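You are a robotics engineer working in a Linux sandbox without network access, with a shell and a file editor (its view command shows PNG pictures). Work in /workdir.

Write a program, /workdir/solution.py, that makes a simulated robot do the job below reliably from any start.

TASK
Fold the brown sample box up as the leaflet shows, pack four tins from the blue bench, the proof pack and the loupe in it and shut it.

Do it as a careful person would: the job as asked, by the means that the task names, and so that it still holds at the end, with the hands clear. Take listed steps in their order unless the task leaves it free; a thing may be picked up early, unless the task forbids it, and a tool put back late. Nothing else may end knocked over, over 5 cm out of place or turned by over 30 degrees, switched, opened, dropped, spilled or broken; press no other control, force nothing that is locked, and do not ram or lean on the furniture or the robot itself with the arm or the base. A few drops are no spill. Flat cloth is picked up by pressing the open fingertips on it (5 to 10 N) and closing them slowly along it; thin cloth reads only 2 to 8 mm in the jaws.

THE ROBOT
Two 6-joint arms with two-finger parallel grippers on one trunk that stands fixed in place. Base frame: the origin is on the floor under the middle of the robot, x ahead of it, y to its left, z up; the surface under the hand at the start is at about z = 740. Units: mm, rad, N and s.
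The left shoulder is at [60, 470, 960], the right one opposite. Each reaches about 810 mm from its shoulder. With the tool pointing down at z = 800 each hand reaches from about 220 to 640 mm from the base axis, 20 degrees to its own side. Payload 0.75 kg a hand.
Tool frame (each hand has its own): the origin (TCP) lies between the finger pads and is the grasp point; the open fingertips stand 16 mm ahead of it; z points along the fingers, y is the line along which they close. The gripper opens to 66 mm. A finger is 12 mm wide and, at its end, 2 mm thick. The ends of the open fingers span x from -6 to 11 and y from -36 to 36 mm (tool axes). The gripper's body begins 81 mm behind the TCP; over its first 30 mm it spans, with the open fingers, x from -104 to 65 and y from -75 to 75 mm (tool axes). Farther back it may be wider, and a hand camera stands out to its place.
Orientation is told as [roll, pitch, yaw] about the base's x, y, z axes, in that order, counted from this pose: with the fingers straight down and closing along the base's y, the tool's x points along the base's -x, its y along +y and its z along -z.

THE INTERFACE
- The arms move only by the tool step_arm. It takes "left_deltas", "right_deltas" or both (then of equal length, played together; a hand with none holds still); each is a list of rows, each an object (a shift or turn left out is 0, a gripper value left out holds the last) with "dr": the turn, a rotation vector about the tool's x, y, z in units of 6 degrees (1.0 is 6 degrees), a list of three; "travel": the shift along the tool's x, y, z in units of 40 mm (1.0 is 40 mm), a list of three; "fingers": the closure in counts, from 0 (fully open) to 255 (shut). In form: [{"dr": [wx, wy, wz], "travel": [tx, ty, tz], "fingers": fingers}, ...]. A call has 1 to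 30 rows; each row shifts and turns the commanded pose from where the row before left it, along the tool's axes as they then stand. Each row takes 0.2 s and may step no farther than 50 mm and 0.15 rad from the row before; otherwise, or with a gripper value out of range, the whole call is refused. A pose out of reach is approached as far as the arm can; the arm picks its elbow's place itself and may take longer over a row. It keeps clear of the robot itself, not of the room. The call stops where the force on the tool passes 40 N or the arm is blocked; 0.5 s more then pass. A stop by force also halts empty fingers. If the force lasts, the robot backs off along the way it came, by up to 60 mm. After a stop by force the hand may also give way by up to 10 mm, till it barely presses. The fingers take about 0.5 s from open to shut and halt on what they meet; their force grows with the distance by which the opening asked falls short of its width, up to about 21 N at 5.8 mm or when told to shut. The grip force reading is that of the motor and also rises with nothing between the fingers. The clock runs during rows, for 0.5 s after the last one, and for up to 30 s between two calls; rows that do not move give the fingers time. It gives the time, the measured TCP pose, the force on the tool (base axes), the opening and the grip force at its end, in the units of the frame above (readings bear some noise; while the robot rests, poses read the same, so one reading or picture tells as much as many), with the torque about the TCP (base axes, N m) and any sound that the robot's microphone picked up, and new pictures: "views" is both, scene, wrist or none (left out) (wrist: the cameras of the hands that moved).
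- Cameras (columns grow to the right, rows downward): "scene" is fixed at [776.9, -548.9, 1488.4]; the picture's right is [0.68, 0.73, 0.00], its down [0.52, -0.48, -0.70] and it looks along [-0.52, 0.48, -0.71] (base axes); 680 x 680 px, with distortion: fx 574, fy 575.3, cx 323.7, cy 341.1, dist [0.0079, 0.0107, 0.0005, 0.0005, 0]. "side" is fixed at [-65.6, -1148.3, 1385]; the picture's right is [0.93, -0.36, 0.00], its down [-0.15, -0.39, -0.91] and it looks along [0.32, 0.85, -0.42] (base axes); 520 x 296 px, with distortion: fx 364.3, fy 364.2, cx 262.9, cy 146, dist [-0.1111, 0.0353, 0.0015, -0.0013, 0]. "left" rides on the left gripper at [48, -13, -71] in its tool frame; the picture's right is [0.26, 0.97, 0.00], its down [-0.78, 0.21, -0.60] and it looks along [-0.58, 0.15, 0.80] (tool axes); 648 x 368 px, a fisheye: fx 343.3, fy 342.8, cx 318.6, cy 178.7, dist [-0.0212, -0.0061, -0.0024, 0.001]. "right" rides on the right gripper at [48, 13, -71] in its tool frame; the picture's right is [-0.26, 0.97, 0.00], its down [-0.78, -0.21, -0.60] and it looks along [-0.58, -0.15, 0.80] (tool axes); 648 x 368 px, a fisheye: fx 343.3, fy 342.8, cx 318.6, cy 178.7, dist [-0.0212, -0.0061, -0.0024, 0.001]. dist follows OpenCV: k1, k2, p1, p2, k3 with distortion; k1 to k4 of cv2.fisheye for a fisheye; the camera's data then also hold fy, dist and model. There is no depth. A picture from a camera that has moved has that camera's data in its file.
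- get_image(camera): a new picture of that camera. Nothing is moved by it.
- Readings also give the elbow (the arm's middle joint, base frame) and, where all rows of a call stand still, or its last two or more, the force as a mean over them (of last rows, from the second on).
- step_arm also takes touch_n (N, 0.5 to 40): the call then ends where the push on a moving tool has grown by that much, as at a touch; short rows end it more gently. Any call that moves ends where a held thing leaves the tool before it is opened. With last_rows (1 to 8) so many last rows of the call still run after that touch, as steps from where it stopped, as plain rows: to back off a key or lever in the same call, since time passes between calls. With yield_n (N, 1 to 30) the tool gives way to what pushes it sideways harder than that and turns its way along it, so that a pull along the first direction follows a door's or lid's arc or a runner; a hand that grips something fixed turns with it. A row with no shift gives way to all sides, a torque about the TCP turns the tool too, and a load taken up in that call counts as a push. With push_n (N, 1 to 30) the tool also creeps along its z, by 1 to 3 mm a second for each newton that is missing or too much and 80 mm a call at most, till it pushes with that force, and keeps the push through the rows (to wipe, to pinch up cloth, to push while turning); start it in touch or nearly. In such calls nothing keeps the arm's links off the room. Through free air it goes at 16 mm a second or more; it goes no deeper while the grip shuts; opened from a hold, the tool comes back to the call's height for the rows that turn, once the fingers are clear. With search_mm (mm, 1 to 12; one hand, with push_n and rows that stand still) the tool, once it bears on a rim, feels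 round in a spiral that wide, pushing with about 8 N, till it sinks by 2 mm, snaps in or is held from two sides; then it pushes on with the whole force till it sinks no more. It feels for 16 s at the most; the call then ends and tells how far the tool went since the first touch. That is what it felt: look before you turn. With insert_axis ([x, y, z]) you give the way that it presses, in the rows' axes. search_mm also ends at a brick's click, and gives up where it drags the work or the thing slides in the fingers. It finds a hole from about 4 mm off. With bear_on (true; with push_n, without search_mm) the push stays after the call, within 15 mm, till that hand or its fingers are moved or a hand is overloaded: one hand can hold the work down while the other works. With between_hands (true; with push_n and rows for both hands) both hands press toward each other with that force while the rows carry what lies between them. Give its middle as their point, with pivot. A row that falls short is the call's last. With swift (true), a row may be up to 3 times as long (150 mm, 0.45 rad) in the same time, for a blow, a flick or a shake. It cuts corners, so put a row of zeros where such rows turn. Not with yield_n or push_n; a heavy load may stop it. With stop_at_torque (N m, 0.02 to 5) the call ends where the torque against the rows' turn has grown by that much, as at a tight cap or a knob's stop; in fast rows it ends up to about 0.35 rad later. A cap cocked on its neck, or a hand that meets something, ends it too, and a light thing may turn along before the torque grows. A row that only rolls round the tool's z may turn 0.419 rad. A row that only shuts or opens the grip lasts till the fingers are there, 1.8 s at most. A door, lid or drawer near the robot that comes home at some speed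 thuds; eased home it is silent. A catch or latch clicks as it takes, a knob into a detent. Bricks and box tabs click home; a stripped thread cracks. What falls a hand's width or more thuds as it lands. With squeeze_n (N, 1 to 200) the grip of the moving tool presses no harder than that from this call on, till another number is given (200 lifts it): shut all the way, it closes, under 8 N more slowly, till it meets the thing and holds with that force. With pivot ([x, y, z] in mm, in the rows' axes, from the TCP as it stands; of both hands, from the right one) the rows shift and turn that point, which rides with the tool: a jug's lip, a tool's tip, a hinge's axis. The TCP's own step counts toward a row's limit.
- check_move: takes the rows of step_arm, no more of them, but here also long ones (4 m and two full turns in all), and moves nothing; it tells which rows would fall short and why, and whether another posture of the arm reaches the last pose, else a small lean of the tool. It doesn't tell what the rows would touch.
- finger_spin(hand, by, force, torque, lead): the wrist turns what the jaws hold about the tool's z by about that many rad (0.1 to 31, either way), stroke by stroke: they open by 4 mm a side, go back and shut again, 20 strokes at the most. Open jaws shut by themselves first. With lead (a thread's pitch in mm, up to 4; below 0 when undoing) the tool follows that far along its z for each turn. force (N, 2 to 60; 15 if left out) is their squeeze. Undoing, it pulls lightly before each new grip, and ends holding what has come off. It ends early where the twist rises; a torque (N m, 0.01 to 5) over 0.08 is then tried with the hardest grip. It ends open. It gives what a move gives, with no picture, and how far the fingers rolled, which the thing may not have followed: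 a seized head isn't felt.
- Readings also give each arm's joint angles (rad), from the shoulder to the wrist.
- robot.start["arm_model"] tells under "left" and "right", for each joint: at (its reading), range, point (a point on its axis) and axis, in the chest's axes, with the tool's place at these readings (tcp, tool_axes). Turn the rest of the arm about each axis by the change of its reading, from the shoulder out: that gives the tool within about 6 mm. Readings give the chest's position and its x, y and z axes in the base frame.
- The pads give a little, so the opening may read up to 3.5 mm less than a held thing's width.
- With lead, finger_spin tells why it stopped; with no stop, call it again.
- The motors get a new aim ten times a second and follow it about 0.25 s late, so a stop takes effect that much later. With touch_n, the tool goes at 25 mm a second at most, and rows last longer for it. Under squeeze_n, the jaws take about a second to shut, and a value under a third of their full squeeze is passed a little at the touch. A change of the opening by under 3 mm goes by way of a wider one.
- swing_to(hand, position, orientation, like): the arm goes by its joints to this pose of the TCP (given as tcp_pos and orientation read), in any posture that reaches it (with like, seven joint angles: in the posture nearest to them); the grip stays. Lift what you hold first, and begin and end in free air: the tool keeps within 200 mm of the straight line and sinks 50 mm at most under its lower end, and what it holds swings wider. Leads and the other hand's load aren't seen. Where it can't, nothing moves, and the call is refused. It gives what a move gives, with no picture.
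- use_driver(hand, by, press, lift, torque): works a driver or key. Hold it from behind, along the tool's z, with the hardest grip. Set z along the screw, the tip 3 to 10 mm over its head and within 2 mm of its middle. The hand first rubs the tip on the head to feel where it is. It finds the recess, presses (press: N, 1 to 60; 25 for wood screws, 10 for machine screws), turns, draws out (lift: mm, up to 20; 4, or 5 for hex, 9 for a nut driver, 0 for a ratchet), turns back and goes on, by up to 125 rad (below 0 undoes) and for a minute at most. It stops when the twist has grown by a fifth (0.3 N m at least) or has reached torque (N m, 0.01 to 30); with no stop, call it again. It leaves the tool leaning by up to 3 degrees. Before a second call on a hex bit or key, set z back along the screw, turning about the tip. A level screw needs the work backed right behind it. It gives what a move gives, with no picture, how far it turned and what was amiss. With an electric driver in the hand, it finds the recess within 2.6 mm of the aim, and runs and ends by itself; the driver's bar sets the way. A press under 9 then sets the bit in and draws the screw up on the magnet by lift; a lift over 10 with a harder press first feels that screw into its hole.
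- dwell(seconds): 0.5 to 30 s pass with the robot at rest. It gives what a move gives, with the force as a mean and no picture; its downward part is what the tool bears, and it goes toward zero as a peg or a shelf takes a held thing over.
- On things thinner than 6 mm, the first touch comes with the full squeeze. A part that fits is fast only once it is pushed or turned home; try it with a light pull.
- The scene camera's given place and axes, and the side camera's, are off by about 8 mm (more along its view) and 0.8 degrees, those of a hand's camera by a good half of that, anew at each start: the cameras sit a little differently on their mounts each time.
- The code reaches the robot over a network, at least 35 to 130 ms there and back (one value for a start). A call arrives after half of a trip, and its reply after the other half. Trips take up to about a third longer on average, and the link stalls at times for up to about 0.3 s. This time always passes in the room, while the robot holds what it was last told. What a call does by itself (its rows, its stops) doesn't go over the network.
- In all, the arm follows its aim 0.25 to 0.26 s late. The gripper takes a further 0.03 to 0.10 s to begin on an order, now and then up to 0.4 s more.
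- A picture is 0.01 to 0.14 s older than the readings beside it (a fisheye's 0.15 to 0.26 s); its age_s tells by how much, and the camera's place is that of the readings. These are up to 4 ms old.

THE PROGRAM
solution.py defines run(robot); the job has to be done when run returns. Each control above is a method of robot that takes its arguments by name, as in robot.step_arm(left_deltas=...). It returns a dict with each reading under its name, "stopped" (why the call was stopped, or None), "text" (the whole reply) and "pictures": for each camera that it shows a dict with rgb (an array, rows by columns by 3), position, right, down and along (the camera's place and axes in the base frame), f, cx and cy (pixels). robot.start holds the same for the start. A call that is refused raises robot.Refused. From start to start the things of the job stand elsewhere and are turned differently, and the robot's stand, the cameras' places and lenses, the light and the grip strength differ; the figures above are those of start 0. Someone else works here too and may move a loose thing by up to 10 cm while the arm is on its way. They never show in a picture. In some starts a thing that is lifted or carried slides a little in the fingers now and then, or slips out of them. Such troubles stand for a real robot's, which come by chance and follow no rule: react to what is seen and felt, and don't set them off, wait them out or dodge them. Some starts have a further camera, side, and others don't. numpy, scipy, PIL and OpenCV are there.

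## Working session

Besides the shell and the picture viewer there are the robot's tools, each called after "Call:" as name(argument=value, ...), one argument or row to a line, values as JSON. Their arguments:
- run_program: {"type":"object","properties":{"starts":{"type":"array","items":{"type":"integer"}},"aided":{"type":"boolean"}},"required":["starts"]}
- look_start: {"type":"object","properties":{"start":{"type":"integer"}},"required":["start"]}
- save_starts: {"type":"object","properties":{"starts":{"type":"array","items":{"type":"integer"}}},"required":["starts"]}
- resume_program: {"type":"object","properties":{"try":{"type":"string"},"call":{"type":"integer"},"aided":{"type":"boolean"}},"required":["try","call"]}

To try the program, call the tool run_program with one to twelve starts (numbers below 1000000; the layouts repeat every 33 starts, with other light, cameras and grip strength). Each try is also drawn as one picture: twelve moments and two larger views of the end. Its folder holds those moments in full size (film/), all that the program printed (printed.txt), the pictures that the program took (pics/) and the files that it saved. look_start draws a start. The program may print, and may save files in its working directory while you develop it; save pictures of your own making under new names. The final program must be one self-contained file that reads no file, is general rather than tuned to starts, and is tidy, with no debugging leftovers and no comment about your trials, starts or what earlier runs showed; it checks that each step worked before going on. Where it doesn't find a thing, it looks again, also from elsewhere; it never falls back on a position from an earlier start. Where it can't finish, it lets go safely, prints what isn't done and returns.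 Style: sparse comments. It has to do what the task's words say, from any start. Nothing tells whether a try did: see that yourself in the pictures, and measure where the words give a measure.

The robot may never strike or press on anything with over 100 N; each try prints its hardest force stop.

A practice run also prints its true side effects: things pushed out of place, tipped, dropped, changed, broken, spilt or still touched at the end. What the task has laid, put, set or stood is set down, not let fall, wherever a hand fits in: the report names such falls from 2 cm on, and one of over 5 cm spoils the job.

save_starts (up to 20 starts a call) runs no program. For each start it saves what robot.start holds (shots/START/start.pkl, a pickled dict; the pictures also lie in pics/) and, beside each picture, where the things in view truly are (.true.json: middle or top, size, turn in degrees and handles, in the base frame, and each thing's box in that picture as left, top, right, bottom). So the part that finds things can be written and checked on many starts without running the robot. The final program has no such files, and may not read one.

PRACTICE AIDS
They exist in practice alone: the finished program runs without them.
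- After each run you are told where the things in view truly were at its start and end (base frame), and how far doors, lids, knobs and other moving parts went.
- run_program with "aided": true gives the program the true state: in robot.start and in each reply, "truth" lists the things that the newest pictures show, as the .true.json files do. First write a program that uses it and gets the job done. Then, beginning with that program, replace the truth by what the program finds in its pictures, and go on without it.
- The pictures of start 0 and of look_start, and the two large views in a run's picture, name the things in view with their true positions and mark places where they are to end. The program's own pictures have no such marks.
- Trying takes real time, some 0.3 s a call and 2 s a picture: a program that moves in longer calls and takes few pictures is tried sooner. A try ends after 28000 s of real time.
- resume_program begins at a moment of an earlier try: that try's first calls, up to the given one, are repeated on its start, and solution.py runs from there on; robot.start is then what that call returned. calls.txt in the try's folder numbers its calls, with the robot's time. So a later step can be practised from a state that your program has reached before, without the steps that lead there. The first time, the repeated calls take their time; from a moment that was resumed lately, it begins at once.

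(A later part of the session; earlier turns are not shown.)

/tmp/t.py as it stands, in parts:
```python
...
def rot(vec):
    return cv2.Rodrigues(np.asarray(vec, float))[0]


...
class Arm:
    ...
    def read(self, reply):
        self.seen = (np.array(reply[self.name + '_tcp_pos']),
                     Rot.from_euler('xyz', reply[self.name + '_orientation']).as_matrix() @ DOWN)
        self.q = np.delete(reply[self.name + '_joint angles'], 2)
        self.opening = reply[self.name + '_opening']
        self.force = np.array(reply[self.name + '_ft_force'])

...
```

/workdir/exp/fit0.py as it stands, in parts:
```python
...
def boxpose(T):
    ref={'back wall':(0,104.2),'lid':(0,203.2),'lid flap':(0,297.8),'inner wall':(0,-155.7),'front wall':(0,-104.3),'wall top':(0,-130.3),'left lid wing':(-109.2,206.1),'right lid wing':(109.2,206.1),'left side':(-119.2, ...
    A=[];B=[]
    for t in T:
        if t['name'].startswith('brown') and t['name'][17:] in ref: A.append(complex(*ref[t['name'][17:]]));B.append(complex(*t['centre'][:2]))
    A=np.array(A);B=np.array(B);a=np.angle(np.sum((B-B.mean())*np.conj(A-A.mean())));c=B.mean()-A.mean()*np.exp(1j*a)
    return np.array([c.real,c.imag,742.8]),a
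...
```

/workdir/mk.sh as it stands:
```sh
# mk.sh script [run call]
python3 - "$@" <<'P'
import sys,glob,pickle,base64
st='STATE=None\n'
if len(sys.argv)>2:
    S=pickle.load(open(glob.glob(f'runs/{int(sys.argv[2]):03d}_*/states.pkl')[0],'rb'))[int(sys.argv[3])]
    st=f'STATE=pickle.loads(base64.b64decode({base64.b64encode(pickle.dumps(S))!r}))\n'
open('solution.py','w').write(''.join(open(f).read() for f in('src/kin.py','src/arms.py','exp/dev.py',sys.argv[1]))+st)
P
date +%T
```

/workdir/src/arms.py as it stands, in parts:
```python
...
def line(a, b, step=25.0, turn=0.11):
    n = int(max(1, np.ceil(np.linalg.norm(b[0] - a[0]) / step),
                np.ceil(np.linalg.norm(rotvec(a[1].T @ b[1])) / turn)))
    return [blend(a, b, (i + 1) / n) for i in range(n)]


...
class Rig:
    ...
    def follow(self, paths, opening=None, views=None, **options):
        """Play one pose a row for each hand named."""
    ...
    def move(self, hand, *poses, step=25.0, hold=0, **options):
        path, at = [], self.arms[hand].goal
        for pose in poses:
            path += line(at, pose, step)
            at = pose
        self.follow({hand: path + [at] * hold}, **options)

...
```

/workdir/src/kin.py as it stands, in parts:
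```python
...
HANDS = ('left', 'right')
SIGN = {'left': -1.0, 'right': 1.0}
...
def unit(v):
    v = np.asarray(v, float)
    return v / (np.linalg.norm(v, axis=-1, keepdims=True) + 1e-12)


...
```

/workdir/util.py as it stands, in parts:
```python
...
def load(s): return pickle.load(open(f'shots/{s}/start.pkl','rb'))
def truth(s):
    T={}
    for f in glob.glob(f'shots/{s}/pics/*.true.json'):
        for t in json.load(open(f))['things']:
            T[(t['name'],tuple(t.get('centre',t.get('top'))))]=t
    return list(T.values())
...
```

```bash
cd /workdir && cat exp/fit0.py exp/fit1.py exp/fit2.py util.py mock.py v.py st.py
```

```text
exec(open('src/kin.py').read());exec(open('exp/bot0.py').read())
from util import *
np.set_printoptions(suppress=True,linewidth=170)
HALF=np.array([(37,-174.5),(39,-177.5),(69,-177.5),(71,-174.5),(91,-174.5),(93,-127),(97,-127),(98.5,-127),(98.5,-135),(128,-135),(139,-117),(139,-78),(141,-78),(141,78),(139,78),(139,112),(128,129),(98.5,129),(92,128),(103,133),(115,148),(127,170),(127,260),(92,274),(92,281),(86,281),(75,316)])
def outline(H): return np.r_[H,H[::-1]*[-1,1]]
def samples(O,step=4):
    P=[];N=[];I=[]
    for i,(a,b) in enumerate(zip(O,np.roll(O,-1,0))):
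        l=np.linalg.norm(b-a)
        if l<9: continue
        d=(b-a)/l
        for t in np.linspace(3,l-3,max(2,int(l/step))): P.append(a+d*t);N.append([d[1],-d[0]]);I.append(i+t/l)
    return np.c_[P,np.zeros(len(P))],np.c_[N,np.zeros(len(P))],np.array(I)
def moved(p,x):
    Rm=rot(x[3:6]);return dict(p,position=p['position']+x[:3],right=Rm@p['right'],down=Rm@p['down'],along=Rm@p['along'])
def fit(p,W,NW,x=None):
    im=cv2.GaussianBlur(p['rgb'].astype(np.float32),(0,0),.7)
    x=np.zeros(6) if x is None else x
    for rad in(45,30,20,12,6,4,4):
        c=moved(p,x);a=project(c,W);T=np.cross(Z,NW);t=unit(project(c,W+T*.5)-a);n=np.c_[t[:,1],-t[:,0]]
        n*=np.sign(np.sum(n*(project(c,W+NW*.5)-a),1))[:,None]
        s=np.arange(-rad-3,rad+3.1,.5)
        g=(a[:,None]+n[:,None]*s[None,:,None]).astype(np.float32)
        v=cv2.remap(im,g,None,cv2.INTER_LINEAR,borderMode=cv2.BORDER_CONSTANT)
        ch=(v[...,0]-v[...,2])/(v.sum(-1)+30);br=v.sum(-1)
        f=v[...,0]-v[...,2]
        d=(f[:,5:-7]-f[:,7:-5]);ok=(ch[:,:-12]>.07)&(ch[:,12:]<-.03)&(br[:,:-12]>250)&(br[:,12:]>250)
        e=d*ok;k=np.clip(e.argmax(1),1,d.shape[1]-2);r=np.arange(len(k));good=e[r,k]>8
        off=s[6:-6][k]+.25*np.clip((d[r,k+1]-d[r,k-1])/np.maximum(2*d[r,k]-d[r,k-1]-d[r,k+1],1e-3),-1,1)
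        hit=a+n*off[:,None]
        if good.sum()<40: return None
        facing=np.sum((c['position']-W)*NW,1)>0
        W2=W-np.outer(facing,Z)*1.4
        res=least_squares(lambda x:np.r_[np.sum((project(moved(p,x),W2[good])-hit[good])*n[good],1),x[:3]/15*min(1,rad/20)],x,loss='cauchy',f_scale=max(.6,rad/8),x_scale=[1,1,1,.004,.004,.004]);x=res.x
    c=moved(p,x);a=project(c,W2);sc=np.sum((project(c,W2+NW)-a)*n,1)
    return x,good,np.sum((hit-a)*n,1)/sc,sc,np.median(np.abs(res.fun)),hit,n,facing
def boxpose(T):
    ref={'back wall':(0,104.2),'lid':(0,203.2),'lid flap':(0,297.8),'inner wall':(0,-155.7),'front wall':(0,-104.3),'wall top':(0,-130.3),'left lid wing':(-109.2,206.1),'right lid wing':(109.2,206.1),'left side':(-119.2,0),'right side':(119.2,0),'':(0,0),'left back ear':(-119,103.6),'right back ear':(119,103.6),'left front ear':(-119,-106.7),'right front ear':(119,-106.7)}
    A=[];B=[]
    for t in T:
        if t['name'].startswith('brown') and t['name'][17:] in ref: A.append(complex(*ref[t['name'][17:]]));B.append(complex(*t['centre'][:2]))
    A=np.array(A);B=np.array(B);a=np.angle(np.sum((B-B.mean())*np.conj(A-A.mean())));c=B.mean()-A.mean()*np.exp(1j*a)
    return np.array([c.real,c.imag,742.8]),a
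if __name__=='__main__':
    L=pickle.load(open('runs/004_start24/log.pkl','rb'))
    c,a=boxpose(sum([l[3]['truth'] for l in L],[]));Rb=rot(Z*a)
    P,N,I=samples(outline(HALF));W=P@Rb.T+c;NW=N@Rb.T
    out=[];acc=0;wt=0
    u,v=np.meshgrid(np.arange(-160,160,1/3),np.arange(330,-190,-1/3));G=np.stack([u,v,u*0],-1)@Rb.T+c
    for i,(h,p,R,l) in enumerate(L[:46]):
        if h not in l['pictures']: continue
        pic=l['pictures'][h];r=fit(pic,W,NW)
        if r is None: continue
        x=r[0];tcp=np.array(l[h+'_tcp_pos']);Rt=rpy(l[h+'_orientation'])
        dt=pic['position']+x[:3]+rot(x[3:])@(tcp-pic['position'])-tcp
        print(i,h,r[1].sum(),round(r[4],2),'base',dt.round(1),np.degrees(x[3:]).round(1),'tool',(Rt.T@dt).round(1),np.degrees(Rt.T@x[3:]).round(1))
        if r[4]<.5 and r[1].sum()>90:
            out.append((h,l,r,p,R))
            m=project(moved(pic,x),G).astype(np.float32);im=cv2.remap(pic['rgb'],m,None,cv2.INTER_CUBIC).astype(float)
            d=np.linalg.norm(G-pic['position'],axis=-1);w=(cv2.erode((cv2.blur(im.sum(-1),(25,25))>300).astype(np.uint8),np.ones((25,25)))>0)*(200/d)**6*((pic['position'][2]-740)/d)**6
            acc=acc+im*w[...,None];wt=wt+w
    pickle.dump(out,open('exp/fits.pkl','wb'))
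    im=(acc/(wt[...,None]+1e-9)).astype(np.uint8)[...,::-1].copy()
    for q in outline(HALF): cv2.circle(im,(int(round((q[0]+160)*3)),int(round((330-q[1])*3))),2,(0,0,255),-1)
    cv2.imwrite('view/a.png',im)
import sys;sys.path.insert(0,'.')
src=open('exp/fit0.py').read().split("if __name__")[0];exec(src)
L=pickle.load(open('runs/004_start24/log.pkl','rb'))
c,a=boxpose(sum([l[3]['truth'] for l in L],[]));Rb=rot(Z*a)
H=np.array([(37,-174.5),(39,-177.5),(69,-177.5),(71,-174.5),(91,-174.5),(93,-127),(97,-127),(98.5,-127),(98.5,-135),(128,-135),(139,-117),(139,-78),(141,-78),(141,78),(139,78),(139,110),(128,129),(98.5,129),(92,130),(103,133),(115,148),(127,170),(127,257),(92,271),(92,279),(86,279),(73,316)])
P,N,I=samples(outline(H));W=P@Rb.T+c;NW=N@Rb.T
V=[]
for i,(h,p,R,l) in enumerate(L[:46]):
    if h not in l['pictures']: continue
    pic=l['pictures'][h];r=fit(pic,W,NW)
    if r is None or r[1].sum()<90: continue
    tcp=np.array(l[h+'_tcp_pos']);Rt=rpy(l[h+'_orientation']);q=np.delete(l[h+'_joint angles'],2)
    V.append(dict(h=h,pic=pic,r=r,tcp=tcp,Rt=Rt,q=q,g=gravity(h,q),ch=chain(h,q),i=i))
def pts(H):
    O=outline(H);k=I.astype(int);t=(I-k)[:,None];P=O[k]*(1-t)+np.roll(O,-1,0)[k]*t
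    return np.c_[P,np.zeros(len(P))]@Rb.T+c
def vres(v,x,W):
    _,g,_,_,_,hit,n,f=v['r']
    return np.sum((project(moved(v['pic'],x),(W-np.outer(f,Z)*1.4)[g])-hit[g])*n[g],1)
xs=[v['r'][0] for v in V];H0=H.copy()
for it in range(6):
    r=least_squares(lambda d:np.concatenate([vres(v,x,pts(H0+d.reshape(-1,2))) for v,x in zip(V,xs)]+[d*.5]),(H-H0).ravel(),loss='soft_l1',f_scale=.5);H=H0+r.x.reshape(-1,2);W=pts(H)
    xs=[least_squares(lambda x:vres(v,x,W),x,loss='soft_l1',f_scale=.5,x_scale=[1,1,1,.004,.004,.004]).x for v,x in zip(V,xs)]
print(np.median(np.abs(r.fun)),H.round(1).tolist())
for v,x in zip(V,xs):
    v['x']=x;v['J']=least_squares(lambda x:vres(v,x,W),x,loss='soft_l1',f_scale=.5,x_scale=[1,1,1,.004,.004,.004]).jac
pickle.dump((V,H),open('exp/fits.pkl','wb'))
exec(open('src/kin.py').read());import pickle
np.set_printoptions(suppress=True,linewidth=170)
V,H=pickle.load(open('exp/fits.pkl','rb'))
def design(v,mode):
    p,R,pt,ax=v['ch'];cam=v['pic']['position']
    J=np.r_[np.cross(ax,cam-pt).T,ax.T]
    cols=[J,np.kron(np.eye(2),v['Rt'])];sg=[.02]*6+[4]*3+[.01]*3
    if 'g' in mode: cols.append(J*v['g']);sg+=[.01,.01,.01,.05,.05,.05]
    if 'b' in mode: cols.append(J[:,3:]*np.tanh(v['g'][3:]/.05));sg+=[.01]*3
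    if 's' in mode: cols.append(J*(v['q']-[.9,.3,1.7,0,.9,0]));sg+=[.01]*6
    if 'e' in mode: cols+=[J*np.sin(v['q']),J*np.cos(v['q'])];sg+=[.01]*12
    if 'B' in mode: cols.append(np.eye(6)[:,:3]);sg+=[3]*3
    return np.hstack(cols),np.array(sg)
for h in HANDS:
    U=[v for v in V if v['h']==h]
    for mode in('','g','b','gb','gs','ge','gB','gbseB'):
        A=np.vstack([v['J']@design(v,mode)[0] for v in U]);b=np.concatenate([v['J']@v['x'] for v in U]);sg=design(U[0],mode)[1]
        t=np.linalg.lstsq(np.r_[A/3,np.diag(1/sg)],np.r_[b/3,sg*0],rcond=None)[0]
        E=[]
        for v in U:
            e=v['x']-design(v,mode)[0]@t;E.append(np.r_[e[:3]+np.cross(e[3:],v['tcp']-v['pic']['position']),np.degrees(e[3:])])
        print(h,mode,'px',np.sqrt(np.mean((A@t-b)**2)).round(2),np.sqrt(np.mean(np.square(E),0)).round(2))
        if mode in('g','gb'): print('   off',np.degrees(t[:6]).round(2),'cam',t[6:9].round(1),np.degrees(t[9:12]).round(2),'rest',np.degrees(t[12:]).round(2))
import numpy as np,cv2,json,glob,pickle
def load(s): return pickle.load(open(f'shots/{s}/start.pkl','rb'))
def truth(s):
    T={}
    for f in glob.glob(f'shots/{s}/pics/*.true.json'):
        for t in json.load(open(f))['things']:
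            T[(t['name'],tuple(t.get('centre',t.get('top'))))]=t
    return list(T.values())
def project(p,P):
    P=np.asarray(P,float)-p['position']
    x=P@np.asarray(p['right']);y=P@np.asarray(p['down']);z=P@np.asarray(p['along'])
    k=p['dist']
    if p['model']=='fisheye':
        r=np.hypot(x,y)+1e-9;t=np.arctan2(r,z);t2=t*t
        s=t*(1+t2*(k[0]+t2*(k[1]+t2*(k[2]+t2*k[3]))))/r
        a,b=x*s,y*s
    else:
        z=np.maximum(z,1e-3);x=x/z;y=y/z;r2=x*x+y*y
        s=1+r2*(k[0]+r2*(k[1]+r2*k[4]))
        a=x*s+2*k[2]*x*y+k[3]*(r2+2*x*x);b=y*s+k[2]*(r2+2*y*y)+2*k[3]*x*y
    return np.stack([p['f']*a+p['cx'],p['fy']*b+p['cy']],-1)
# kinematic stand-in for dry runs: python3 mock.py [start]
import sys,runpy,pickle,numpy as np,io,contextlib
from scipy.spatial.transform import Rotation as Rot
S=runpy.run_path('solution.py')
class Mock:
    class Refused(Exception):pass
    def __init__(s,n):
        s.start=pickle.load(open(f'shots/{n}/start.pkl','rb'));s.start['truth']=__import__('util').truth(n);s.r=dict(s.start);s.calls=0
        s.aim={h:S['Arm'](h,s.start).aim for h in S['HANDS']}
        if S.get('STATE'):
            T=S['STATE']
            for h,a in T['arms'].items():
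                s.aim[h]=a['aim'];s.r.update({h+'_tcp_pos':a['seen'][0],h+'_orientation':Rot.from_matrix(a['seen'][1]@S['DOWN']).as_euler('xyz'),h+'_joint angles':np.insert(a['q'],2,0)})
            s.r['truth']=[dict(name='brown sample box',centre=T['c'],yaw=np.degrees(np.arctan2(T['B'][1,0],T['B'][0,0])),tilt=0)]+[dict(name='brown sample box '+k,now=v) for k,v in S.get('MOCK',{}).items()]
            s.start=dict(s.r)
    def step_arm(s,**k):
        s.calls+=1;r=dict(s.r);r['stopped']=None
        for h in S['HANDS']:
            for row in k.get(h+'_deltas',[]):
                p,R=s.aim[h];t=np.array(row['travel'])*40;d=np.array(row['dr'])*np.radians(6)
                if np.linalg.norm(t)>50 or np.linalg.norm(d)>.15: raise s.Refused('too far')
                s.aim[h]=(p+R@t,R@S['rot'](d))
                if 'fingers' in row: r[h+'_opening']=round(66*(1-row['fingers']/255),1)
                q=S['inverse'](h,*s.aim[h],near=np.delete(r[h+'_joint angles'],2))
                q=q+S['SAG']*S['gravity'](h,q);p,R=S['chain'](h,q)[:2]
                r[h+'_tcp_pos']=p;r[h+'_orientation']=Rot.from_matrix(R@S['DOWN']).as_euler('xyz');r[h+'_joint angles']=np.insert(q,2,0)
        s.r=r;return r
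    def dwell(s,**k): return s.r
m=Mock(int(sys.argv[1]) if len(sys.argv)>1 else 24)
with contextlib.redirect_stdout(io.StringIO()): S['run'](m)
print('dry run ok, calls',m.calls)
# v.py run cam-regex cols scale [crop x0 y0 x1 y1 for scene]
import sys,glob,re,cv2,os
from mont import mont
d=sorted(glob.glob('runs/*'))[-1] if sys.argv[1]=='.' else glob.glob(f'runs/{int(sys.argv[1]):03d}_*')[0]
fs=[f for f in sorted(glob.glob(d+'/pics/*.png')) if re.search(sys.argv[2],os.path.basename(f)) and not os.path.basename(f).startswith('000')]
ims=[]
for f in fs:
    im=cv2.imread(f)
    if 'scene' in f and len(sys.argv)>5:
        x0,y0,w=map(int,sys.argv[5:8]);im=cv2.resize(im[y0:y0+w*368//648,x0:x0+w],(648,368),interpolation=cv2.INTER_CUBIC)
    cv2.putText(im,os.path.basename(f)[:-4],(5,20),0,.6,(0,255,255),2);ims.append(im)
print(len(ims));mont(ims,int(sys.argv[3]),'view/a.png',float(sys.argv[4]))
# st.py run hand first last : fingertip goal/pose/force per call
import sys,glob,pickle,runpy,numpy as np
d=glob.glob(f'runs/{int(sys.argv[1]):03d}_*')[0];S=runpy.run_path(d+'/solution.py');T=pickle.load(open(d+'/states.pkl','rb'));h=sys.argv[2]
for n in range(int(sys.argv[3]),int(sys.argv[4])+1):
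    t=T[n];a=S['Arm'].__new__(S['Arm']);a.__dict__.update(t['arms'][h])
    f=lambda P:(t['B'].T@(P[0]+P[1]@t['tip'][h]-t['c'])-[0,0,t['z0'][h]]).round(1)
    print(n,f(a.goal),f(a.pose),'want',(t['B'].T@a.want).round(1),'F',(t['B'].T@a.force).round())
```

View /workdir/start0/pics/000_scene.png

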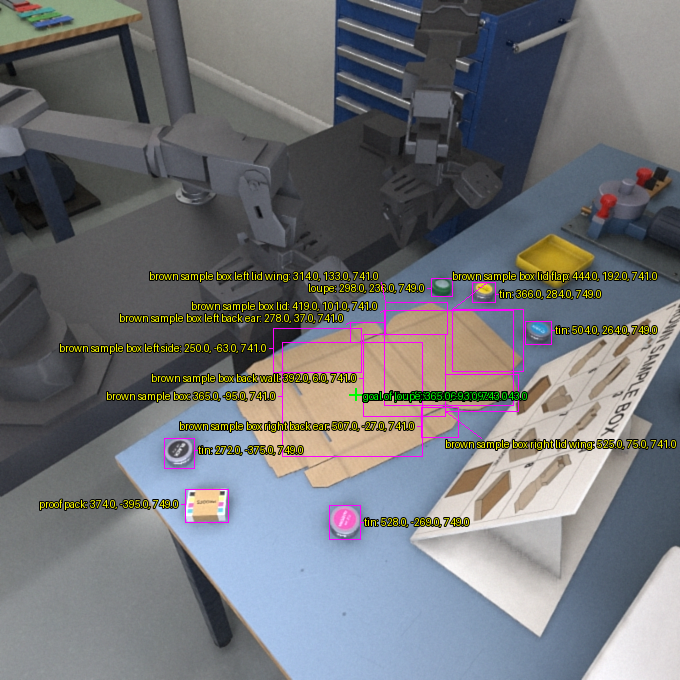

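```bash
cd /workdir && for f in e20 e21 e24; do echo "#### $f"; sed -n '/^def script/,$p' exp/$f.py; done; cat runs/045_start24/printed.txt | cut -c1-220; ls runs/045_start24 runs/045_start24/film; cat mont.py
```

```text
#### e20
def script(g):
    h='left';g.locate();arc=lambda th,r:np.array([0,81.5,1.4])+r*dirv(th)
    g.wait(8)
    g.to(h,tool(X,0,Y,15),arc(75,205));g.to(h,tool(X,0,Y,35),arc(55,205),arc(42,207));g.to(h,tool(X,0,Y,35),arc(44,270));g.look();lidshow(g,'rest')
    wing(g,1,120,-1);lidshow(g)
    wing(g,-1,140,-1);g.look();lidshow(g)
#### e21
def script(g):
    h='left';g.locate()
    g.press('right',[0,0,0]);g.move('right',opening=40,hold=2);g.unpin('right');g.pin('right',[10,-78.2],Y,40,12,48.2);g.show('right')
    lidflap(g,130)
    b=ang(g,'back wall')+ang(g,'lid')
    jaw(g,h,[(270,225,20,66),(*lidpt(b-4,190),45,66)],u=-35,step=25)
    jaw(g,h,[(*lidpt(b-5),45,66)],u=-35,step=15,views='scene')
    jaw(g,h,[(*lidpt(a),45,66) for a in(55,70,85,100,115,130,145)],u=-35,step=12,views='both');lidshow(g,145)
    jaw(g,h,[(*lidpt(145),45,0)],u=-35,step=6)
    for a in(155,162,168,174,181):
        jaw(g,h,[(*lidpt(a),40,0)],u=-35,step=5,views='both');lidshow(g,a)
#### e24
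def script(g):
    h,r=HANDS;g.locate();g.unpin(r,60);g.to(h,tool(X),[0,230,230])
    pack(g,r,[386,-320],[0,-26],150,40);pack(g,r,[462,-280],[55,-23]);pack(g,r,[549,-331],[-55,-23])
    g.to(r,tool(Y,30),[0,-200,130],opening=66,views='scene');g.locate()
    pack(g,h,[537,337],[0,28],width=40);pack(g,h,[610,250],[53,28]);g.to(h,tool([1,-.5,0]),[0,200,220]);pack(g,h,[270,390],[-53,28])
    g.to(h,tool(X),[0,230,230],views='scene');g.locate()
    g.pin('right',[10,-78.2],Y,40,12,48.2);g.look();lidshow(g)
    b=ang(g,'back wall')
    jaw(g,h,[(300,200,20,66),(*lidpt(b-6,190),45,66)],u=-10,step=25)
    jaw(g,h,[(*lidpt(b-6,125),45,66)],u=-10,step=15,views='scene');lidshow(g)
326  r [-30.  -21.2  95.8] at [-31.2 -19.   98.5] F [ 7 13  0] w 66.0 0.0 box 364 -22 741 y-1 t0 iw=89 lf=75 lid=62 llw=88 rbe=90 rlw=88 rs=91 wt=90
333 free l [-30. 100.  27.] at [-28.4  99.1  29.8] F [ 2 -1  4] w 66.0 0.2 box 364 -22 741 y-1 t0 bw=90 fw=89 iw=89 lbe=90 lf=75 lid=62 llw=88 wt=90
     bw 90 lid 62
335 in r [-30.  -2.  80.] at [-31.7   1.1  80.1] F [ -7 -13   3] w 66.0 0.0 box 364 -22 741 y-1 t0 bw=89 fw=89 iw=89 lbe=90 lf=98 lid=68 llw=88 wt=90
336 down r [-30.   -7.2  61.9] at [-31.7  -3.3  65.6] F [ 7 10 -1] w 66.0 0.0 box 364 -22 741 y-1 t0 bw=89 fw=89 iw=89 lbe=90 lf=100 lid=79 llw=88 wt=90
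337 shut r [-30.  -13.5  47.8] at [-31.3 -10.8  51.2] F [ 6 13 -1] w 66.0 0.0 box 363 -24 741 y-1 t0 bw=88 fw=89 iw=89 lbe=90 lf=90 lid=89 llw=88 wt=90
338 press r [-30.  -13.5  47.8] at [-31.4 -11.4  49.6] F [5 7 3] w 66.0 0.1 box 363 -24 741 y-1 t0 bw=89 fw=89 iw=89 lbe=90 lf=90 lid=90 llw=88 wt=90
343 free r [-30.  -13.5 177.8] at [-31.8 -12.1 180.2] F [ 6  9 -3] w 66.0 0.1 box 363 -24 741 y-1 t0 bw=89 lbe=90 lf=90 lid=90 llw=88 rbe=90 rlw=88 wt=90
345 end r [  -0. -200.  230.] at [  -0.3 -198.9  231.1] F [8 8 2] w 66.0 0.1 box 363 -24 741 y-1 t0 bw=89 lbe=90 lid=90 llw=88 ls=90 rbe=90 rlw=88 rs=91
runs/045_start24:
calls.txt
film
film.png
pics
printed.txt
solution.py
states.pkl

runs/045_start24/film:
00_584s.png
01_615s.png
02_634s.png
03_634s.png
04_642s.png
05_646s.png
06_648s.png
07_651s.png
08_671s.png
09_671s.png
10_694s.png
11_694s.png
import sys,cv2,numpy as np
def mont(ims,cols,out,scale=1):
    h=max(i.shape[0] for i in ims);w=max(i.shape[1] for i in ims)
    rows=(len(ims)+cols-1)//cols
    M=np.zeros((rows*h,cols*w,3),np.uint8)
    for k,i in enumerate(ims):
        M[k//cols*h:k//cols*h+i.shape[0],k%cols*w:k%cols*w+i.shape[1]]=i
    if scale!=1: M=cv2.resize(M,None,fx=scale,fy=scale,interpolation=cv2.INTER_AREA if scale<1 else cv2.INTER_CUBIC)
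    cv2.imwrite(out,M)
if __name__=='__main__':
    mont([cv2.imread(f) for f in sys.argv[4:]],int(sys.argv[2]),sys.argv[1],float(sys.argv[3]))
```

```bash
cd /workdir && python3 - <<'E'
from util import *
exec(open('exp/fit0.py').read().split("if __name__")[0])
for s in range(33):
    T=truth(s);c,a=boxpose(T);B=rot(Z*a)
    th={}
    for t in T:
        if not t['name'].startswith('brown'):
            th[(t['name'],tuple(np.round(t.get('centre',t.get('top'))[:2]).astype(int)))]=t
    print(s,c[:2].round().astype(int),round(np.degrees(a)),'side' in load(s)['pictures'],' '.join(f"{k[0][:5]}({k[1][0]},{k[1][1]})"+(f"y{t['yaw']:.0f}" if 'proof' in k[0] else '') for k,t in sorted(th.items(),key=lambda kv:kv[0][1][1])))
E
```

```text
0 [365 -95] -15 True proof(374,-395)y-131 tin(272,-375) tin(528,-269) loupe(298,236) tin(504,264) tin(366,284)
1 [ 375 -132] 1 True proof(320,-445)y138 tin(449,-370) tin(377,-361) tin(561,218) tin(448,247) loupe(319,249)
2 [ 408 -155] 12 True proof(336,-404)y86 tin(540,-393) tin(461,-379) tin(566,175) loupe(338,214) tin(488,224)
3 [ 401 -100] -7 True proof(475,-388)y-69 tin(328,-355) tin(575,-290) tin(353,257) loupe(435,276) tin(481,353)
4 [478 -78] 17 True tin(549,-310) proof(386,-289)y-155 tin(306,-177) tin(621,284) tin(361,309) loupe(433,379)
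5 [344  69] -27 True proof(305,-250)y-128 tin(482,-208) tin(412,-143) tin(290,405) tin(535,429) loupe(433,431)
6 [395  62] -11 True proof(437,-245)y16 tin(361,-196) tin(554,-180) loupe(391,459) tin(488,460) tin(561,471)
7 [403 -23] 16 True proof(541,-270)y-94 tin(470,-241) tin(304,-222) tin(531,291) tin(420,329) loupe(323,421)
8 [436  38] -1 True proof(374,-276)y5 tin(524,-239) tin(450,-227) loupe(685,339) tin(379,419) tin(461,431)
9 [402  24] -34 True proof(293,-299)y29 tin(539,-272) tin(278,-181) tin(302,278) loupe(285,373) tin(515,409)
10 [436  19] 29 True proof(404,-308)y78 tin(566,-263) tin(389,-225) tin(565,314) loupe(406,395) tin(309,397)
11 [426 -23] 12 True tin(391,-278) proof(535,-269)y-69 tin(287,-208) loupe(561,234) tin(501,380) tin(336,400)
12 [403  58] -4 True tin(346,-216) proof(456,-172)y94 tin(536,-143) loupe(518,411) tin(356,454) tin(455,487)
13 [421 -56] 17 True tin(400,-405) tin(491,-318) proof(287,-257)y149 tin(529,277) loupe(288,303) tin(369,352)
14 [407 -69] -13 True proof(457,-313)y-156 tin(374,-312) tin(578,-182) loupe(494,315) tin(595,328) tin(337,352)
15 [392 -33] 11 True proof(373,-324)y125 tin(380,-249) tin(573,-216) tin(325,342) loupe(573,353) tin(430,363)
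16 [423 -80] -4 True tin(369,-359) proof(495,-331)y78 tin(582,-312) loupe(588,229) tin(335,287) tin(467,363)
17 [ 398 -122] -6 True tin(610,-427) tin(322,-345) proof(546,-341)y50 tin(513,227) loupe(424,268) tin(359,280)
18 [ 428 -139] 21 True tin(303,-449) proof(469,-414)y-82 tin(578,-367) tin(546,106) loupe(502,184) tin(327,226)
19 [358  60] -27 True tin(462,-210) proof(366,-188)y73 tin(286,-179) tin(307,417) loupe(449,432) tin(469,504)
20 [476 -22] -7 True proof(530,-261)y-64 tin(632,-251) tin(310,-238) tin(391,330) tin(496,389) loupe(389,457)
21 [460 -37] -10 True proof(590,-346)y175 tin(433,-306) tin(618,-253) loupe(500,316) tin(620,338) tin(432,351)
22 [ 356 -171] -8 True proof(461,-458)y10 tin(344,-429) tin(472,-370) tin(537,209) tin(368,218) loupe(372,307)
23 [390 -80] 3 True tin(317,-328) proof(430,-308)y-167 tin(562,-249) loupe(435,285) tin(543,310) tin(313,316)
24 [358 -62] -2 True tin(549,-331) proof(386,-320)y150 tin(462,-279) tin(610,250) loupe(537,337) tin(270,390)
25 [407 -64] -6 True tin(531,-332) proof(456,-316)y-69 tin(374,-305) loupe(348,290) tin(551,365) tin(430,393)
26 [440 -27] 15 True tin(435,-344) tin(561,-333) proof(544,-261)y166 tin(585,270) loupe(369,351) tin(475,384)
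27 [423  84] 0 True tin(374,-194) proof(489,-158)y63 tin(604,-103) tin(580,398) tin(420,426) loupe(578,505)
28 [497  34] -13 True tin(582,-286) proof(508,-221)y-85 tin(358,-219) tin(355,345) tin(507,405) loupe(357,448)
29 [403 -76] -11 True tin(458,-416) proof(535,-325)y130 tin(344,-304) tin(549,276) tin(451,294) loupe(318,310)
30 [350 -87] -20 True proof(397,-370)y173 tin(287,-341) tin(535,-321) loupe(345,274) tin(528,288) tin(381,362)
31 [ 371 -102] 37 True tin(414,-388) proof(327,-384)y-44 tin(586,-280) tin(460,196) loupe(549,306) tin(295,361)
32 [442  84] 18 True tin(583,-209) tin(360,-186) proof(459,-173)y89 loupe(538,351) tin(589,435) tin(373,463)
```

```bash
cd /workdir && mkdir -p old && cp -r src exp mock.py mk.sh old/ && cat > exp/s1.py <<'E'
import pickle
def tool(ahead,tilt=0,out=None,lean=0):
    ahead=unit(ahead);R=np.c_[-ahead,np.cross(Z,ahead),-Z]
    R=rot(np.cross(ahead,Z)*np.radians(tilt))@R
    return R if out is None else rot(np.cross(Z,unit(out))*np.radians(lean))@R
V=[(330,200,290,0,-20,0),(330,60,190,-10,-5,10),(290,70,100,10,0,0),(380,110,110,-45,-10,0),(400,100,150,-90,-10,0),(440,140,110,-130,0,0),(400,220,120,-90,15,0),(380,40,140,-20,-10,25),(400,260,130,-60,-15,-15),(340,260,110,0,-10,0),(420,330,260,0,-25,0),(300,380,280,0,-25,0)]
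def run(robot):
    g=Rig(robot);log=[]
    def pose(h,x,y,z,a,t,l):
        s=-SIGN[h];return np.array([x,s*y,740.+z]),tool(rot(Z*np.radians(a*s))@X,t,Y*s,l)
    g.follow({h:line(g.arms[h].goal,pose(h,*V[-1])) for h in HANDS})
    try:
      for h in HANDS:
        for v in V:
            g.move(h,pose(h,*v),step=35,hold=1,views='wrist');log.append((h,g.reply))
    except Exception as e: print('EXC',h,v,repr(e))
    for c in('scene','side'):
        if c in robot.start['pictures']: log.append((c,robot.get_image(camera=c)))
    log.append(('start',robot.start))
    if type(robot).__name__!='Mock': pickle.dump(log,open('log.pkl','wb'))
E
cat src/kin.py src/arms.py exp/s1.py > solution.py
sed -i 's/    def dwell(s,\*\*k): return s.r/    def dwell(s,**k): return s.r\n    def get_image(s,**k): return s.r/; s/^with contextlib.redirect_stdout(io.StringIO()): /if 1: /' mock.py; python3 mock.py 3; python3 - <<'E'
from util import *
for s in range(0,33,3):
    S=load(s);print(s,S['left_tcp_pos'],S['right_tcp_pos'],S['chest position'],{t['centre'][2] for t in truth(s)},np.round(S['pictures']['scene']['position']))
print({k:v for k,v in S['pictures']['left'].items() if k!='rgb'})
E
df -h /workdir | tail -1; free -g
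```

```text
dry run ok, calls 25
/dev/vda        252G  1.9G   80G   3% /
               total        used        free      shared  buff/cache   available
Mem:               3           0           3           0           0           3
Swap:              0           0           0Traceback (most recent call last):
  File "<stdin>", line 3, in <module>
KeyError: 'centre'
```

```bash
cd /workdir && python3 - <<'E'
from util import *
for s in range(0,33,3):
    S=load(s);print(s,S['left_tcp_pos'],S['right_tcp_pos'],S['chest position'],{t.get('centre',t.get('top'))[2] for t in truth(s)},np.round(S['pictures']['scene']['position']))
print({k:v for k,v in S['pictures']['left'].items() if k!='rgb'})
E
```

```text
0 [348.3, 54.3, 996.5] [391.6, -266.9, 1043.3] [-0.0, 0.1, 960.0] {749.0, 741.0, 743.0} [ 777. -549. 1488.]
3 [327.0, 132.5, 1046.9] [307.3, -173.6, 1075.5] [0.0, -0.0, 960.2] {749.0, 741.0, 743.0} [ 756. -422. 1619.]
6 [330.0, 255.4, 1065.8] [349.2, -39.9, 982.9] [-0.0, -0.0, 960.0] {749.0, 741.0, 743.0} [ 262. -627. 1388.]
9 [448.9, 292.5, 997.5] [344.4, -73.9, 981.8] [0.1, -0.2, 959.9] {749.0, 741.0, 743.0} [ 518. -704. 1368.]
12 [350.6, 227.2, 999.0] [350.9, -35.0, 976.4] [-0.1, 0.1, 960.1] {749.0, 741.0, 743.0} [ 117.  733. 1474.]
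15 [371.4, 190.5, 981.5] [335.2, -108.8, 1020.1] [-0.0, 0.1, 960.0] {749.0, 741.0, 743.0} [ 215. -719. 1403.]
18 [348.6, 48.5, 978.4] [427.2, -307.7, 980.1] [0.0, -0.1, 960.0] {749.0, 741.0, 743.0} [ -88.  756. 2271.]
21 [324.9, 138.0, 1009.6] [328.4, -128.5, 1046.3] [0.0, 0.1, 960.0] {749.0, 741.0, 743.0} [ 885. -496. 1490.]
24 [328.2, 131.7, 1055.6] [361.9, -207.8, 1053.7] [-0.0, -0.1, 960.0] {749.0, 741.0, 743.0} [-192. -314. 1612.]
27 [449.0, 325.9, 1010.8] [348.7, -46.1, 986.9] [-0.1, -0.1, 960.1] {749.0, 741.0, 743.0} [ 250. 1084. 1688.]
30 [271.5, 98.0, 1063.8] [367.2, -197.3, 982.4] [-0.0, -0.0, 960.1] {749.0, 741.0, 743.0} [ 288.  712. 1399.]
{'position': array([ 225.1,   83.8, 1135.3]), 'right': array([-0.2525,  0.9675,  0.0153]), 'down': array([0.7809, 0.1944, 0.5937]), 'along': array([ 0.5714,  0.1619, -0.8045]), 'f': 343.3, 'cx': 318.6, 'cy': 178.7, 'fy': 342.8, 'dist': array([-0.0212, -0.0061, -0.0024,  0.001 ]), 'model': 'fisheye', 'age_s': 0.253}
```

Call:
run_program(
  starts=[33,34,35,36,37,38,39,40,41,42,43],
  aided=true,
)

```text
start 33: the program ran to its end; ended at 59 s after 27 calls; force stops 0; side effects: none; picture: runs/046_start33/film.png
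truly, at the start (base frame, mm): brown sample box middle [365.0, -95.0, 741.0], turned -15.0 degrees; tin middle [272.0, -375.0, 749.0], turned -65.0 degrees; brown sample box inside top [365.0, -93.0, 743.0], turned -15.0 degrees; tin middle [366.0, 284.0, 749.0], turned -168.0 degrees; tin middle [504.0, 264.0, 749.0], turned -177.0 degrees; tin middle [528.0, -269.0, 749.0], turned 114.0 degrees; proof pack middle [374.0, -395.0, 749.0], turned -131.0 degrees; loupe middle [298.0, 236.0, 749.0], turned -70.0 degrees; brown sample box right front ear middle [451.0, -229.0, 741.0], turned to -0.0 degrees (shut 90.0, open 0.0); brown sample box left lid wing middle [314.0, 133.0, 741.0], turned to 0.0 degrees (shut 90.0, open 0.0); brown sample box inner wall middle [323.0, -245.0, 741.0], turned to 0.0 degrees (shut 90.0, open 0.0); brown sample box lid middle [419.0, 101.0, 741.0], turned to 0.0 degrees (shut 90.0, open 0.0); brown sample box wall top middle [330.0, -220.0, 741.0], turned to -0.0 degrees (shut 90.0, open 0.0); brown sample box left back ear middle [278.0, 37.0, 741.0], turned to 0.0 degrees (shut 90.0, open 0.0); brown sample box front wall middle [337.0, -195.0, 741.0], turned to -0.0 degrees (shut 90.0, open 0.0); brown sample box back wall middle [392.0, 6.0, 741.0], turned to -0.0 degrees (shut 90.0, open 0.0)
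truly, at the end (base frame, mm): brown sample box middle [365.0, -95.0, 741.0], turned -15.0 degrees; tin middle [272.0, -375.0, 749.0], turned -65.0 degrees; brown sample box inside top [365.0, -93.0, 743.0], turned -15.0 degrees; tin middle [366.0, 284.0, 749.0], turned -168.0 degrees; tin middle [504.0, 264.0, 749.0], turned -177.0 degrees; tin middle [528.0, -269.0, 749.0], turned 114.0 degrees; proof pack middle [374.0, -395.0, 749.0], turned -131.0 degrees; loupe middle [298.0, 236.0, 749.0], turned -70.0 degrees; scrap tray middle [410.0, 475.0, 752.0], turned -93.0 degrees; brown sample box inner wall middle [323.0, -245.0, 741.0], turned to 0.0 degrees (shut 90.0, open 0.0); brown sample box wall top middle [330.0, -220.0, 741.0], turned to -0.0 degrees (shut 90.0, open 0.0); cover knob middle [420.0, 628.0, 824.0], turned -90.0 degrees; brown sample box front wall middle [337.0, -195.0, 741.0], turned to -0.0 degrees (shut 90.0, open 0.0); brown sample box right front ear middle [451.0, -229.0, 741.0], turned to -0.0 degrees (shut 90.0, open 0.0); brown sample box left front ear middle [221.0, -166.0, 741.0], turned to -0.0 degrees (shut 90.0, open 0.0); brown sample box lid flap middle [444.0, 192.0, 741.0], turned to 0.0 degrees (shut 90.0, open 0.0)
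truly, parts that move: brown sample box right front ear turns from 90 (shut) to 0 (open) degrees: -0 at the start, -0 to -0 on the way, -0 at the end; brown sample box left lid wing turns from 90 (shut) to 0 (open) degrees: 0 at the start, 0 to 0 on the way, 0 at the end; brown sample box inner wall turns from 90 (shut) to 0 (open) degrees: 0 at the start, 0 to 0 on the way, 0 at the end; brown sample box lid turns from 90 (shut) to 0 (open) degrees: 0 at the start, 0 to 0 on the way, 0 at the end; brown sample box wall top turns from 90 (shut) to 0 (open) degrees: -0 at the start, -0 to -0 on the way, -0 at the end; brown sample box left back ear turns from 90 (shut) to 0 (open) degrees: 0 at the start, 0 to 0 on the way, 0 at the end; brown sample box front wall turns from 90 (shut) to 0 (open) degrees: -0 at the start, -0 to -0 on the way, -0 at the end; brown sample box back wall turns from 90 (shut) to 0 (open) degrees: -0 at the start, -0 to -0 on the way, -0 at the end

start 34: the program ran to its end; ended at 59 s after 27 calls; force stops 0; side effects: none; picture: runs/046_start34/film.png
truly, at the start (base frame, mm): brown sample box middle [375.0, -132.0, 741.0], turned 1.0 degrees; tin middle [449.0, -370.0, 749.0], turned 19.0 degrees; brown sample box inside top [375.0, -130.0, 743.0], turned 1.0 degrees; tin middle [448.0, 247.0, 749.0], turned -13.0 degrees; tin middle [377.0, -361.0, 749.0], turned 73.0 degrees; tin middle [561.0, 218.0, 749.0], turned 127.0 degrees; proof pack middle [320.0, -445.0, 749.0], turned 138.0 degrees; loupe middle [319.0, 249.0, 749.0], turned -85.0 degrees; brown sample box lid middle [372.0, 71.0, 741.0], turned to 0.0 degrees (shut 90.0, open 0.0); brown sample box back wall middle [374.0, -28.0, 741.0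], turned to -0.0 degrees (shut 90.0, open 0.0); brown sample box left lid wing middle [263.0, 73.0, 741.0], turned to 0.0 degrees (shut 90.0, open 0.0); brown sample box left back ear middle [255.0, -30.0, 741.0], turned to 0.0 degrees (shut 90.0, open 0.0); brown sample box lid flap middle [371.0, 166.0, 741.0], turned to 0.0 degrees (shut 90.0, open 0.0); brown sample box inner wall middle [377.0, -288.0, 741.0], turned to 0.0 degrees (shut 90.0, open 0.0); brown sample box wall top middle [377.0, -262.0, 741.0], turned to -0.0 degrees (shut 90.0, open 0.0); brown sample box right lid wing middle [482.0, 76.0, 741.0], turned to 0.0 degrees (shut 90.0, open 0.0)
truly, at the end (base frame, mm): brown sample box middle [375.0, -132.0, 741.0], turned 1.0 degrees; tin middle [449.0, -370.0, 749.0], turned 19.0 degrees; brown sample box inside top [375.0, -130.0, 743.0], turned 1.0 degrees; tin middle [448.0, 247.0, 749.0], turned -13.0 degrees; tin middle [377.0, -361.0, 749.0], turned 73.0 degrees; tin middle [561.0, 218.0, 749.0], turned 127.0 degrees; proof pack middle [320.0, -445.0, 749.0], turned 138.0 degrees; loupe middle [319.0, 249.0, 749.0], turned -85.0 degrees; cover knob middle [420.0, 578.0, 824.0], turned -90.0 degrees; scrap tray middle [410.0, 425.0, 752.0], turned -93.0 degrees; brown sample box inner wall middle [377.0, -288.0, 741.0], turned to 0.0 degrees (shut 90.0, open 0.0); brown sample box wall top middle [377.0, -262.0, 741.0], turned to -0.0 degrees (shut 90.0, open 0.0); brown sample box left front ear middle [257.0, -240.0, 741.0], turned to -0.0 degrees (shut 90.0, open 0.0); brown sample box front wall middle [376.0, -236.0, 741.0], turned to -0.0 degrees (shut 90.0, open 0.0); brown sample box lid flap middle [371.0, 166.0, 741.0], turned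 to 0.0 degrees (shut 90.0, open 0.0); pump cover middle [420.0, 660.0, 821.0], turned -90.0 degrees
truly, parts that move: brown sample box lid turns from 90 (shut) to 0 (open) degrees: 0 at the start, 0 to 0 on the way, 0 at the end; brown sample box back wall turns from 90 (shut) to 0 (open) degrees: -0 at the start, -0 to -0 on the way, -0 at the end; brown sample box left lid wing turns from 90 (shut) to 0 (open) degrees: 0 at the start, 0 to 0 on the way, 0 at the end; brown sample box left back ear turns from 90 (shut) to 0 (open) degrees: 0 at the start, 0 to 0 on the way, 0 at the end; brown sample box lid flap turns from 90 (shut) to 0 (open) degrees: 0 at the start, 0 to 0 on the way, 0 at the end; brown sample box inner wall turns from 90 (shut) to 0 (open) degrees: 0 at the start, 0 to 0 on the way, 0 at the end; brown sample box wall top turns from 90 (shut) to 0 (open) degrees: -0 at the start, -0 to -0 on the way, -0 at the end; brown sample box right lid wing turns from 90 (shut) to 0 (open) degrees: 0 at the start, 0 to 0 on the way, 0 at the end

start 35: the program ran to its end; ended at 58 s after 27 calls; force stops 0; side effects: none; picture: runs/046_start35/film.png
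truly, at the start (base frame, mm): brown sample box middle [408.0, -155.0, 741.0], turned 12.0 degrees; tin middle [461.0, -379.0, 749.0], turned 87.0 degrees; brown sample box inside top [407.0, -153.0, 743.0], turned 12.0 degrees; tin middle [566.0, 175.0, 749.0], turned 107.0 degrees; tin middle [488.0, 224.0, 749.0], turned 70.0 degrees; tin middle [540.0, -393.0, 749.0], turned -76.0 degrees; proof pack middle [336.0, -404.0, 749.0], turned 86.0 degrees; loupe middle [338.0, 214.0, 749.0], turned 172.0 degrees; brown sample box front wall middle [430.0, -257.0, 741.0], turned to -0.0 degrees (shut 90.0, open 0.0); brown sample box wall top middle [436.0, -282.0, 741.0], turned to -0.0 degrees (shut 90.0, open 0.0); brown sample box inner wall middle [441.0, -307.0, 741.0], turned to 0.0 degrees (shut 90.0, open 0.0); brown sample box left front ear middle [315.0, -285.0, 741.0], turned to -0.0 degrees (shut 90.0, open 0.0); brown sample box lid middle [364.0, 43.0, 741.0], turned to 0.0 degrees (shut 90.0, open 0.0); brown sample box lid flap middle [344.0, 136.0, 741.0], turned to 0.0 degrees (shut 90.0, open 0.0); brown sample box left side middle [291.0, -181.0, 741.0], turned to 0.0 degrees (shut 90.0, open 0.0); brown sample box right front ear middle [547.0, -234.0, 741.0], turned to -0.0 degrees (shut 90.0, open 0.0)
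truly, at the end (base frame, mm): brown sample box middle [408.0, -155.0, 741.0], turned 12.0 degrees; tin middle [461.0, -379.0, 749.0], turned 87.0 degrees; brown sample box inside top [407.0, -153.0, 743.0], turned 12.0 degrees; tin middle [566.0, 175.0, 749.0], turned 107.0 degrees; tin middle [488.0, 224.0, 749.0], turned 70.0 degrees; tin middle [540.0, -393.0, 749.0], turned -76.0 degrees; proof pack middle [336.0, -404.0, 749.0], turned 86.0 degrees; loupe middle [338.0, 214.0, 749.0], turned 172.0 degrees; brown sample box left front ear middle [315.0, -285.0, 741.0], turned to -0.0 degrees (shut 90.0, open 0.0); brown sample box inner wall middle [441.0, -307.0, 741.0], turned to 0.0 degrees (shut 90.0, open 0.0); cover knob middle [470.0, 578.0, 824.0], turned -90.0 degrees; scrap tray middle [460.0, 425.0, 752.0], turned -93.0 degrees; brown sample box wall top middle [436.0, -282.0, 741.0], turned to -0.0 degrees (shut 90.0, open 0.0); brown sample box front wall middle [430.0, -257.0, 741.0], turned to -0.0 degrees (shut 90.0, open 0.0); brown sample box left side middle [291.0, -181.0, 741.0], turned to 0.0 degrees (shut 90.0, open 0.0); brown sample box lid flap middle [344.0, 136.0, 741.0], turned to 0.0 degrees (shut 90.0, open 0.0)
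truly, parts that move: brown sample box front wall turns from 90 (shut) to 0 (open) degrees: -0 at the start, -0 to -0 on the way, -0 at the end; brown sample box wall top turns from 90 (shut) to 0 (open) degrees: -0 at the start, -0 to -0 on the way, -0 at the end; brown sample box inner wall turns from 90 (shut) to 0 (open) degrees: 0 at the start, 0 to 0 on the way, 0 at the end; brown sample box left front ear turns from 90 (shut) to 0 (open) degrees: -0 at the start, -0 to -0 on the way, -0 at the end; brown sample box lid turns from 90 (shut) to 0 (open) degrees: 0 at the start, 0 to 0 on the way, 0 at the end; brown sample box lid flap turns from 90 (shut) to 0 (open) degrees: 0 at the start, 0 to 0 on the way, 0 at the end; brown sample box left side turns from 90 (shut) to 0 (open) degrees: 0 at the start, 0 to 0 on the way, 0 at the end; brown sample box right front ear turns from 90 (shut) to 0 (open) degrees: -0 at the start, -0 to -0 on the way, -0 at the end

start 36: the program ran to its end; ended at 57 s after 27 calls; force stops 0; side effects: none; picture: runs/046_start36/film.png
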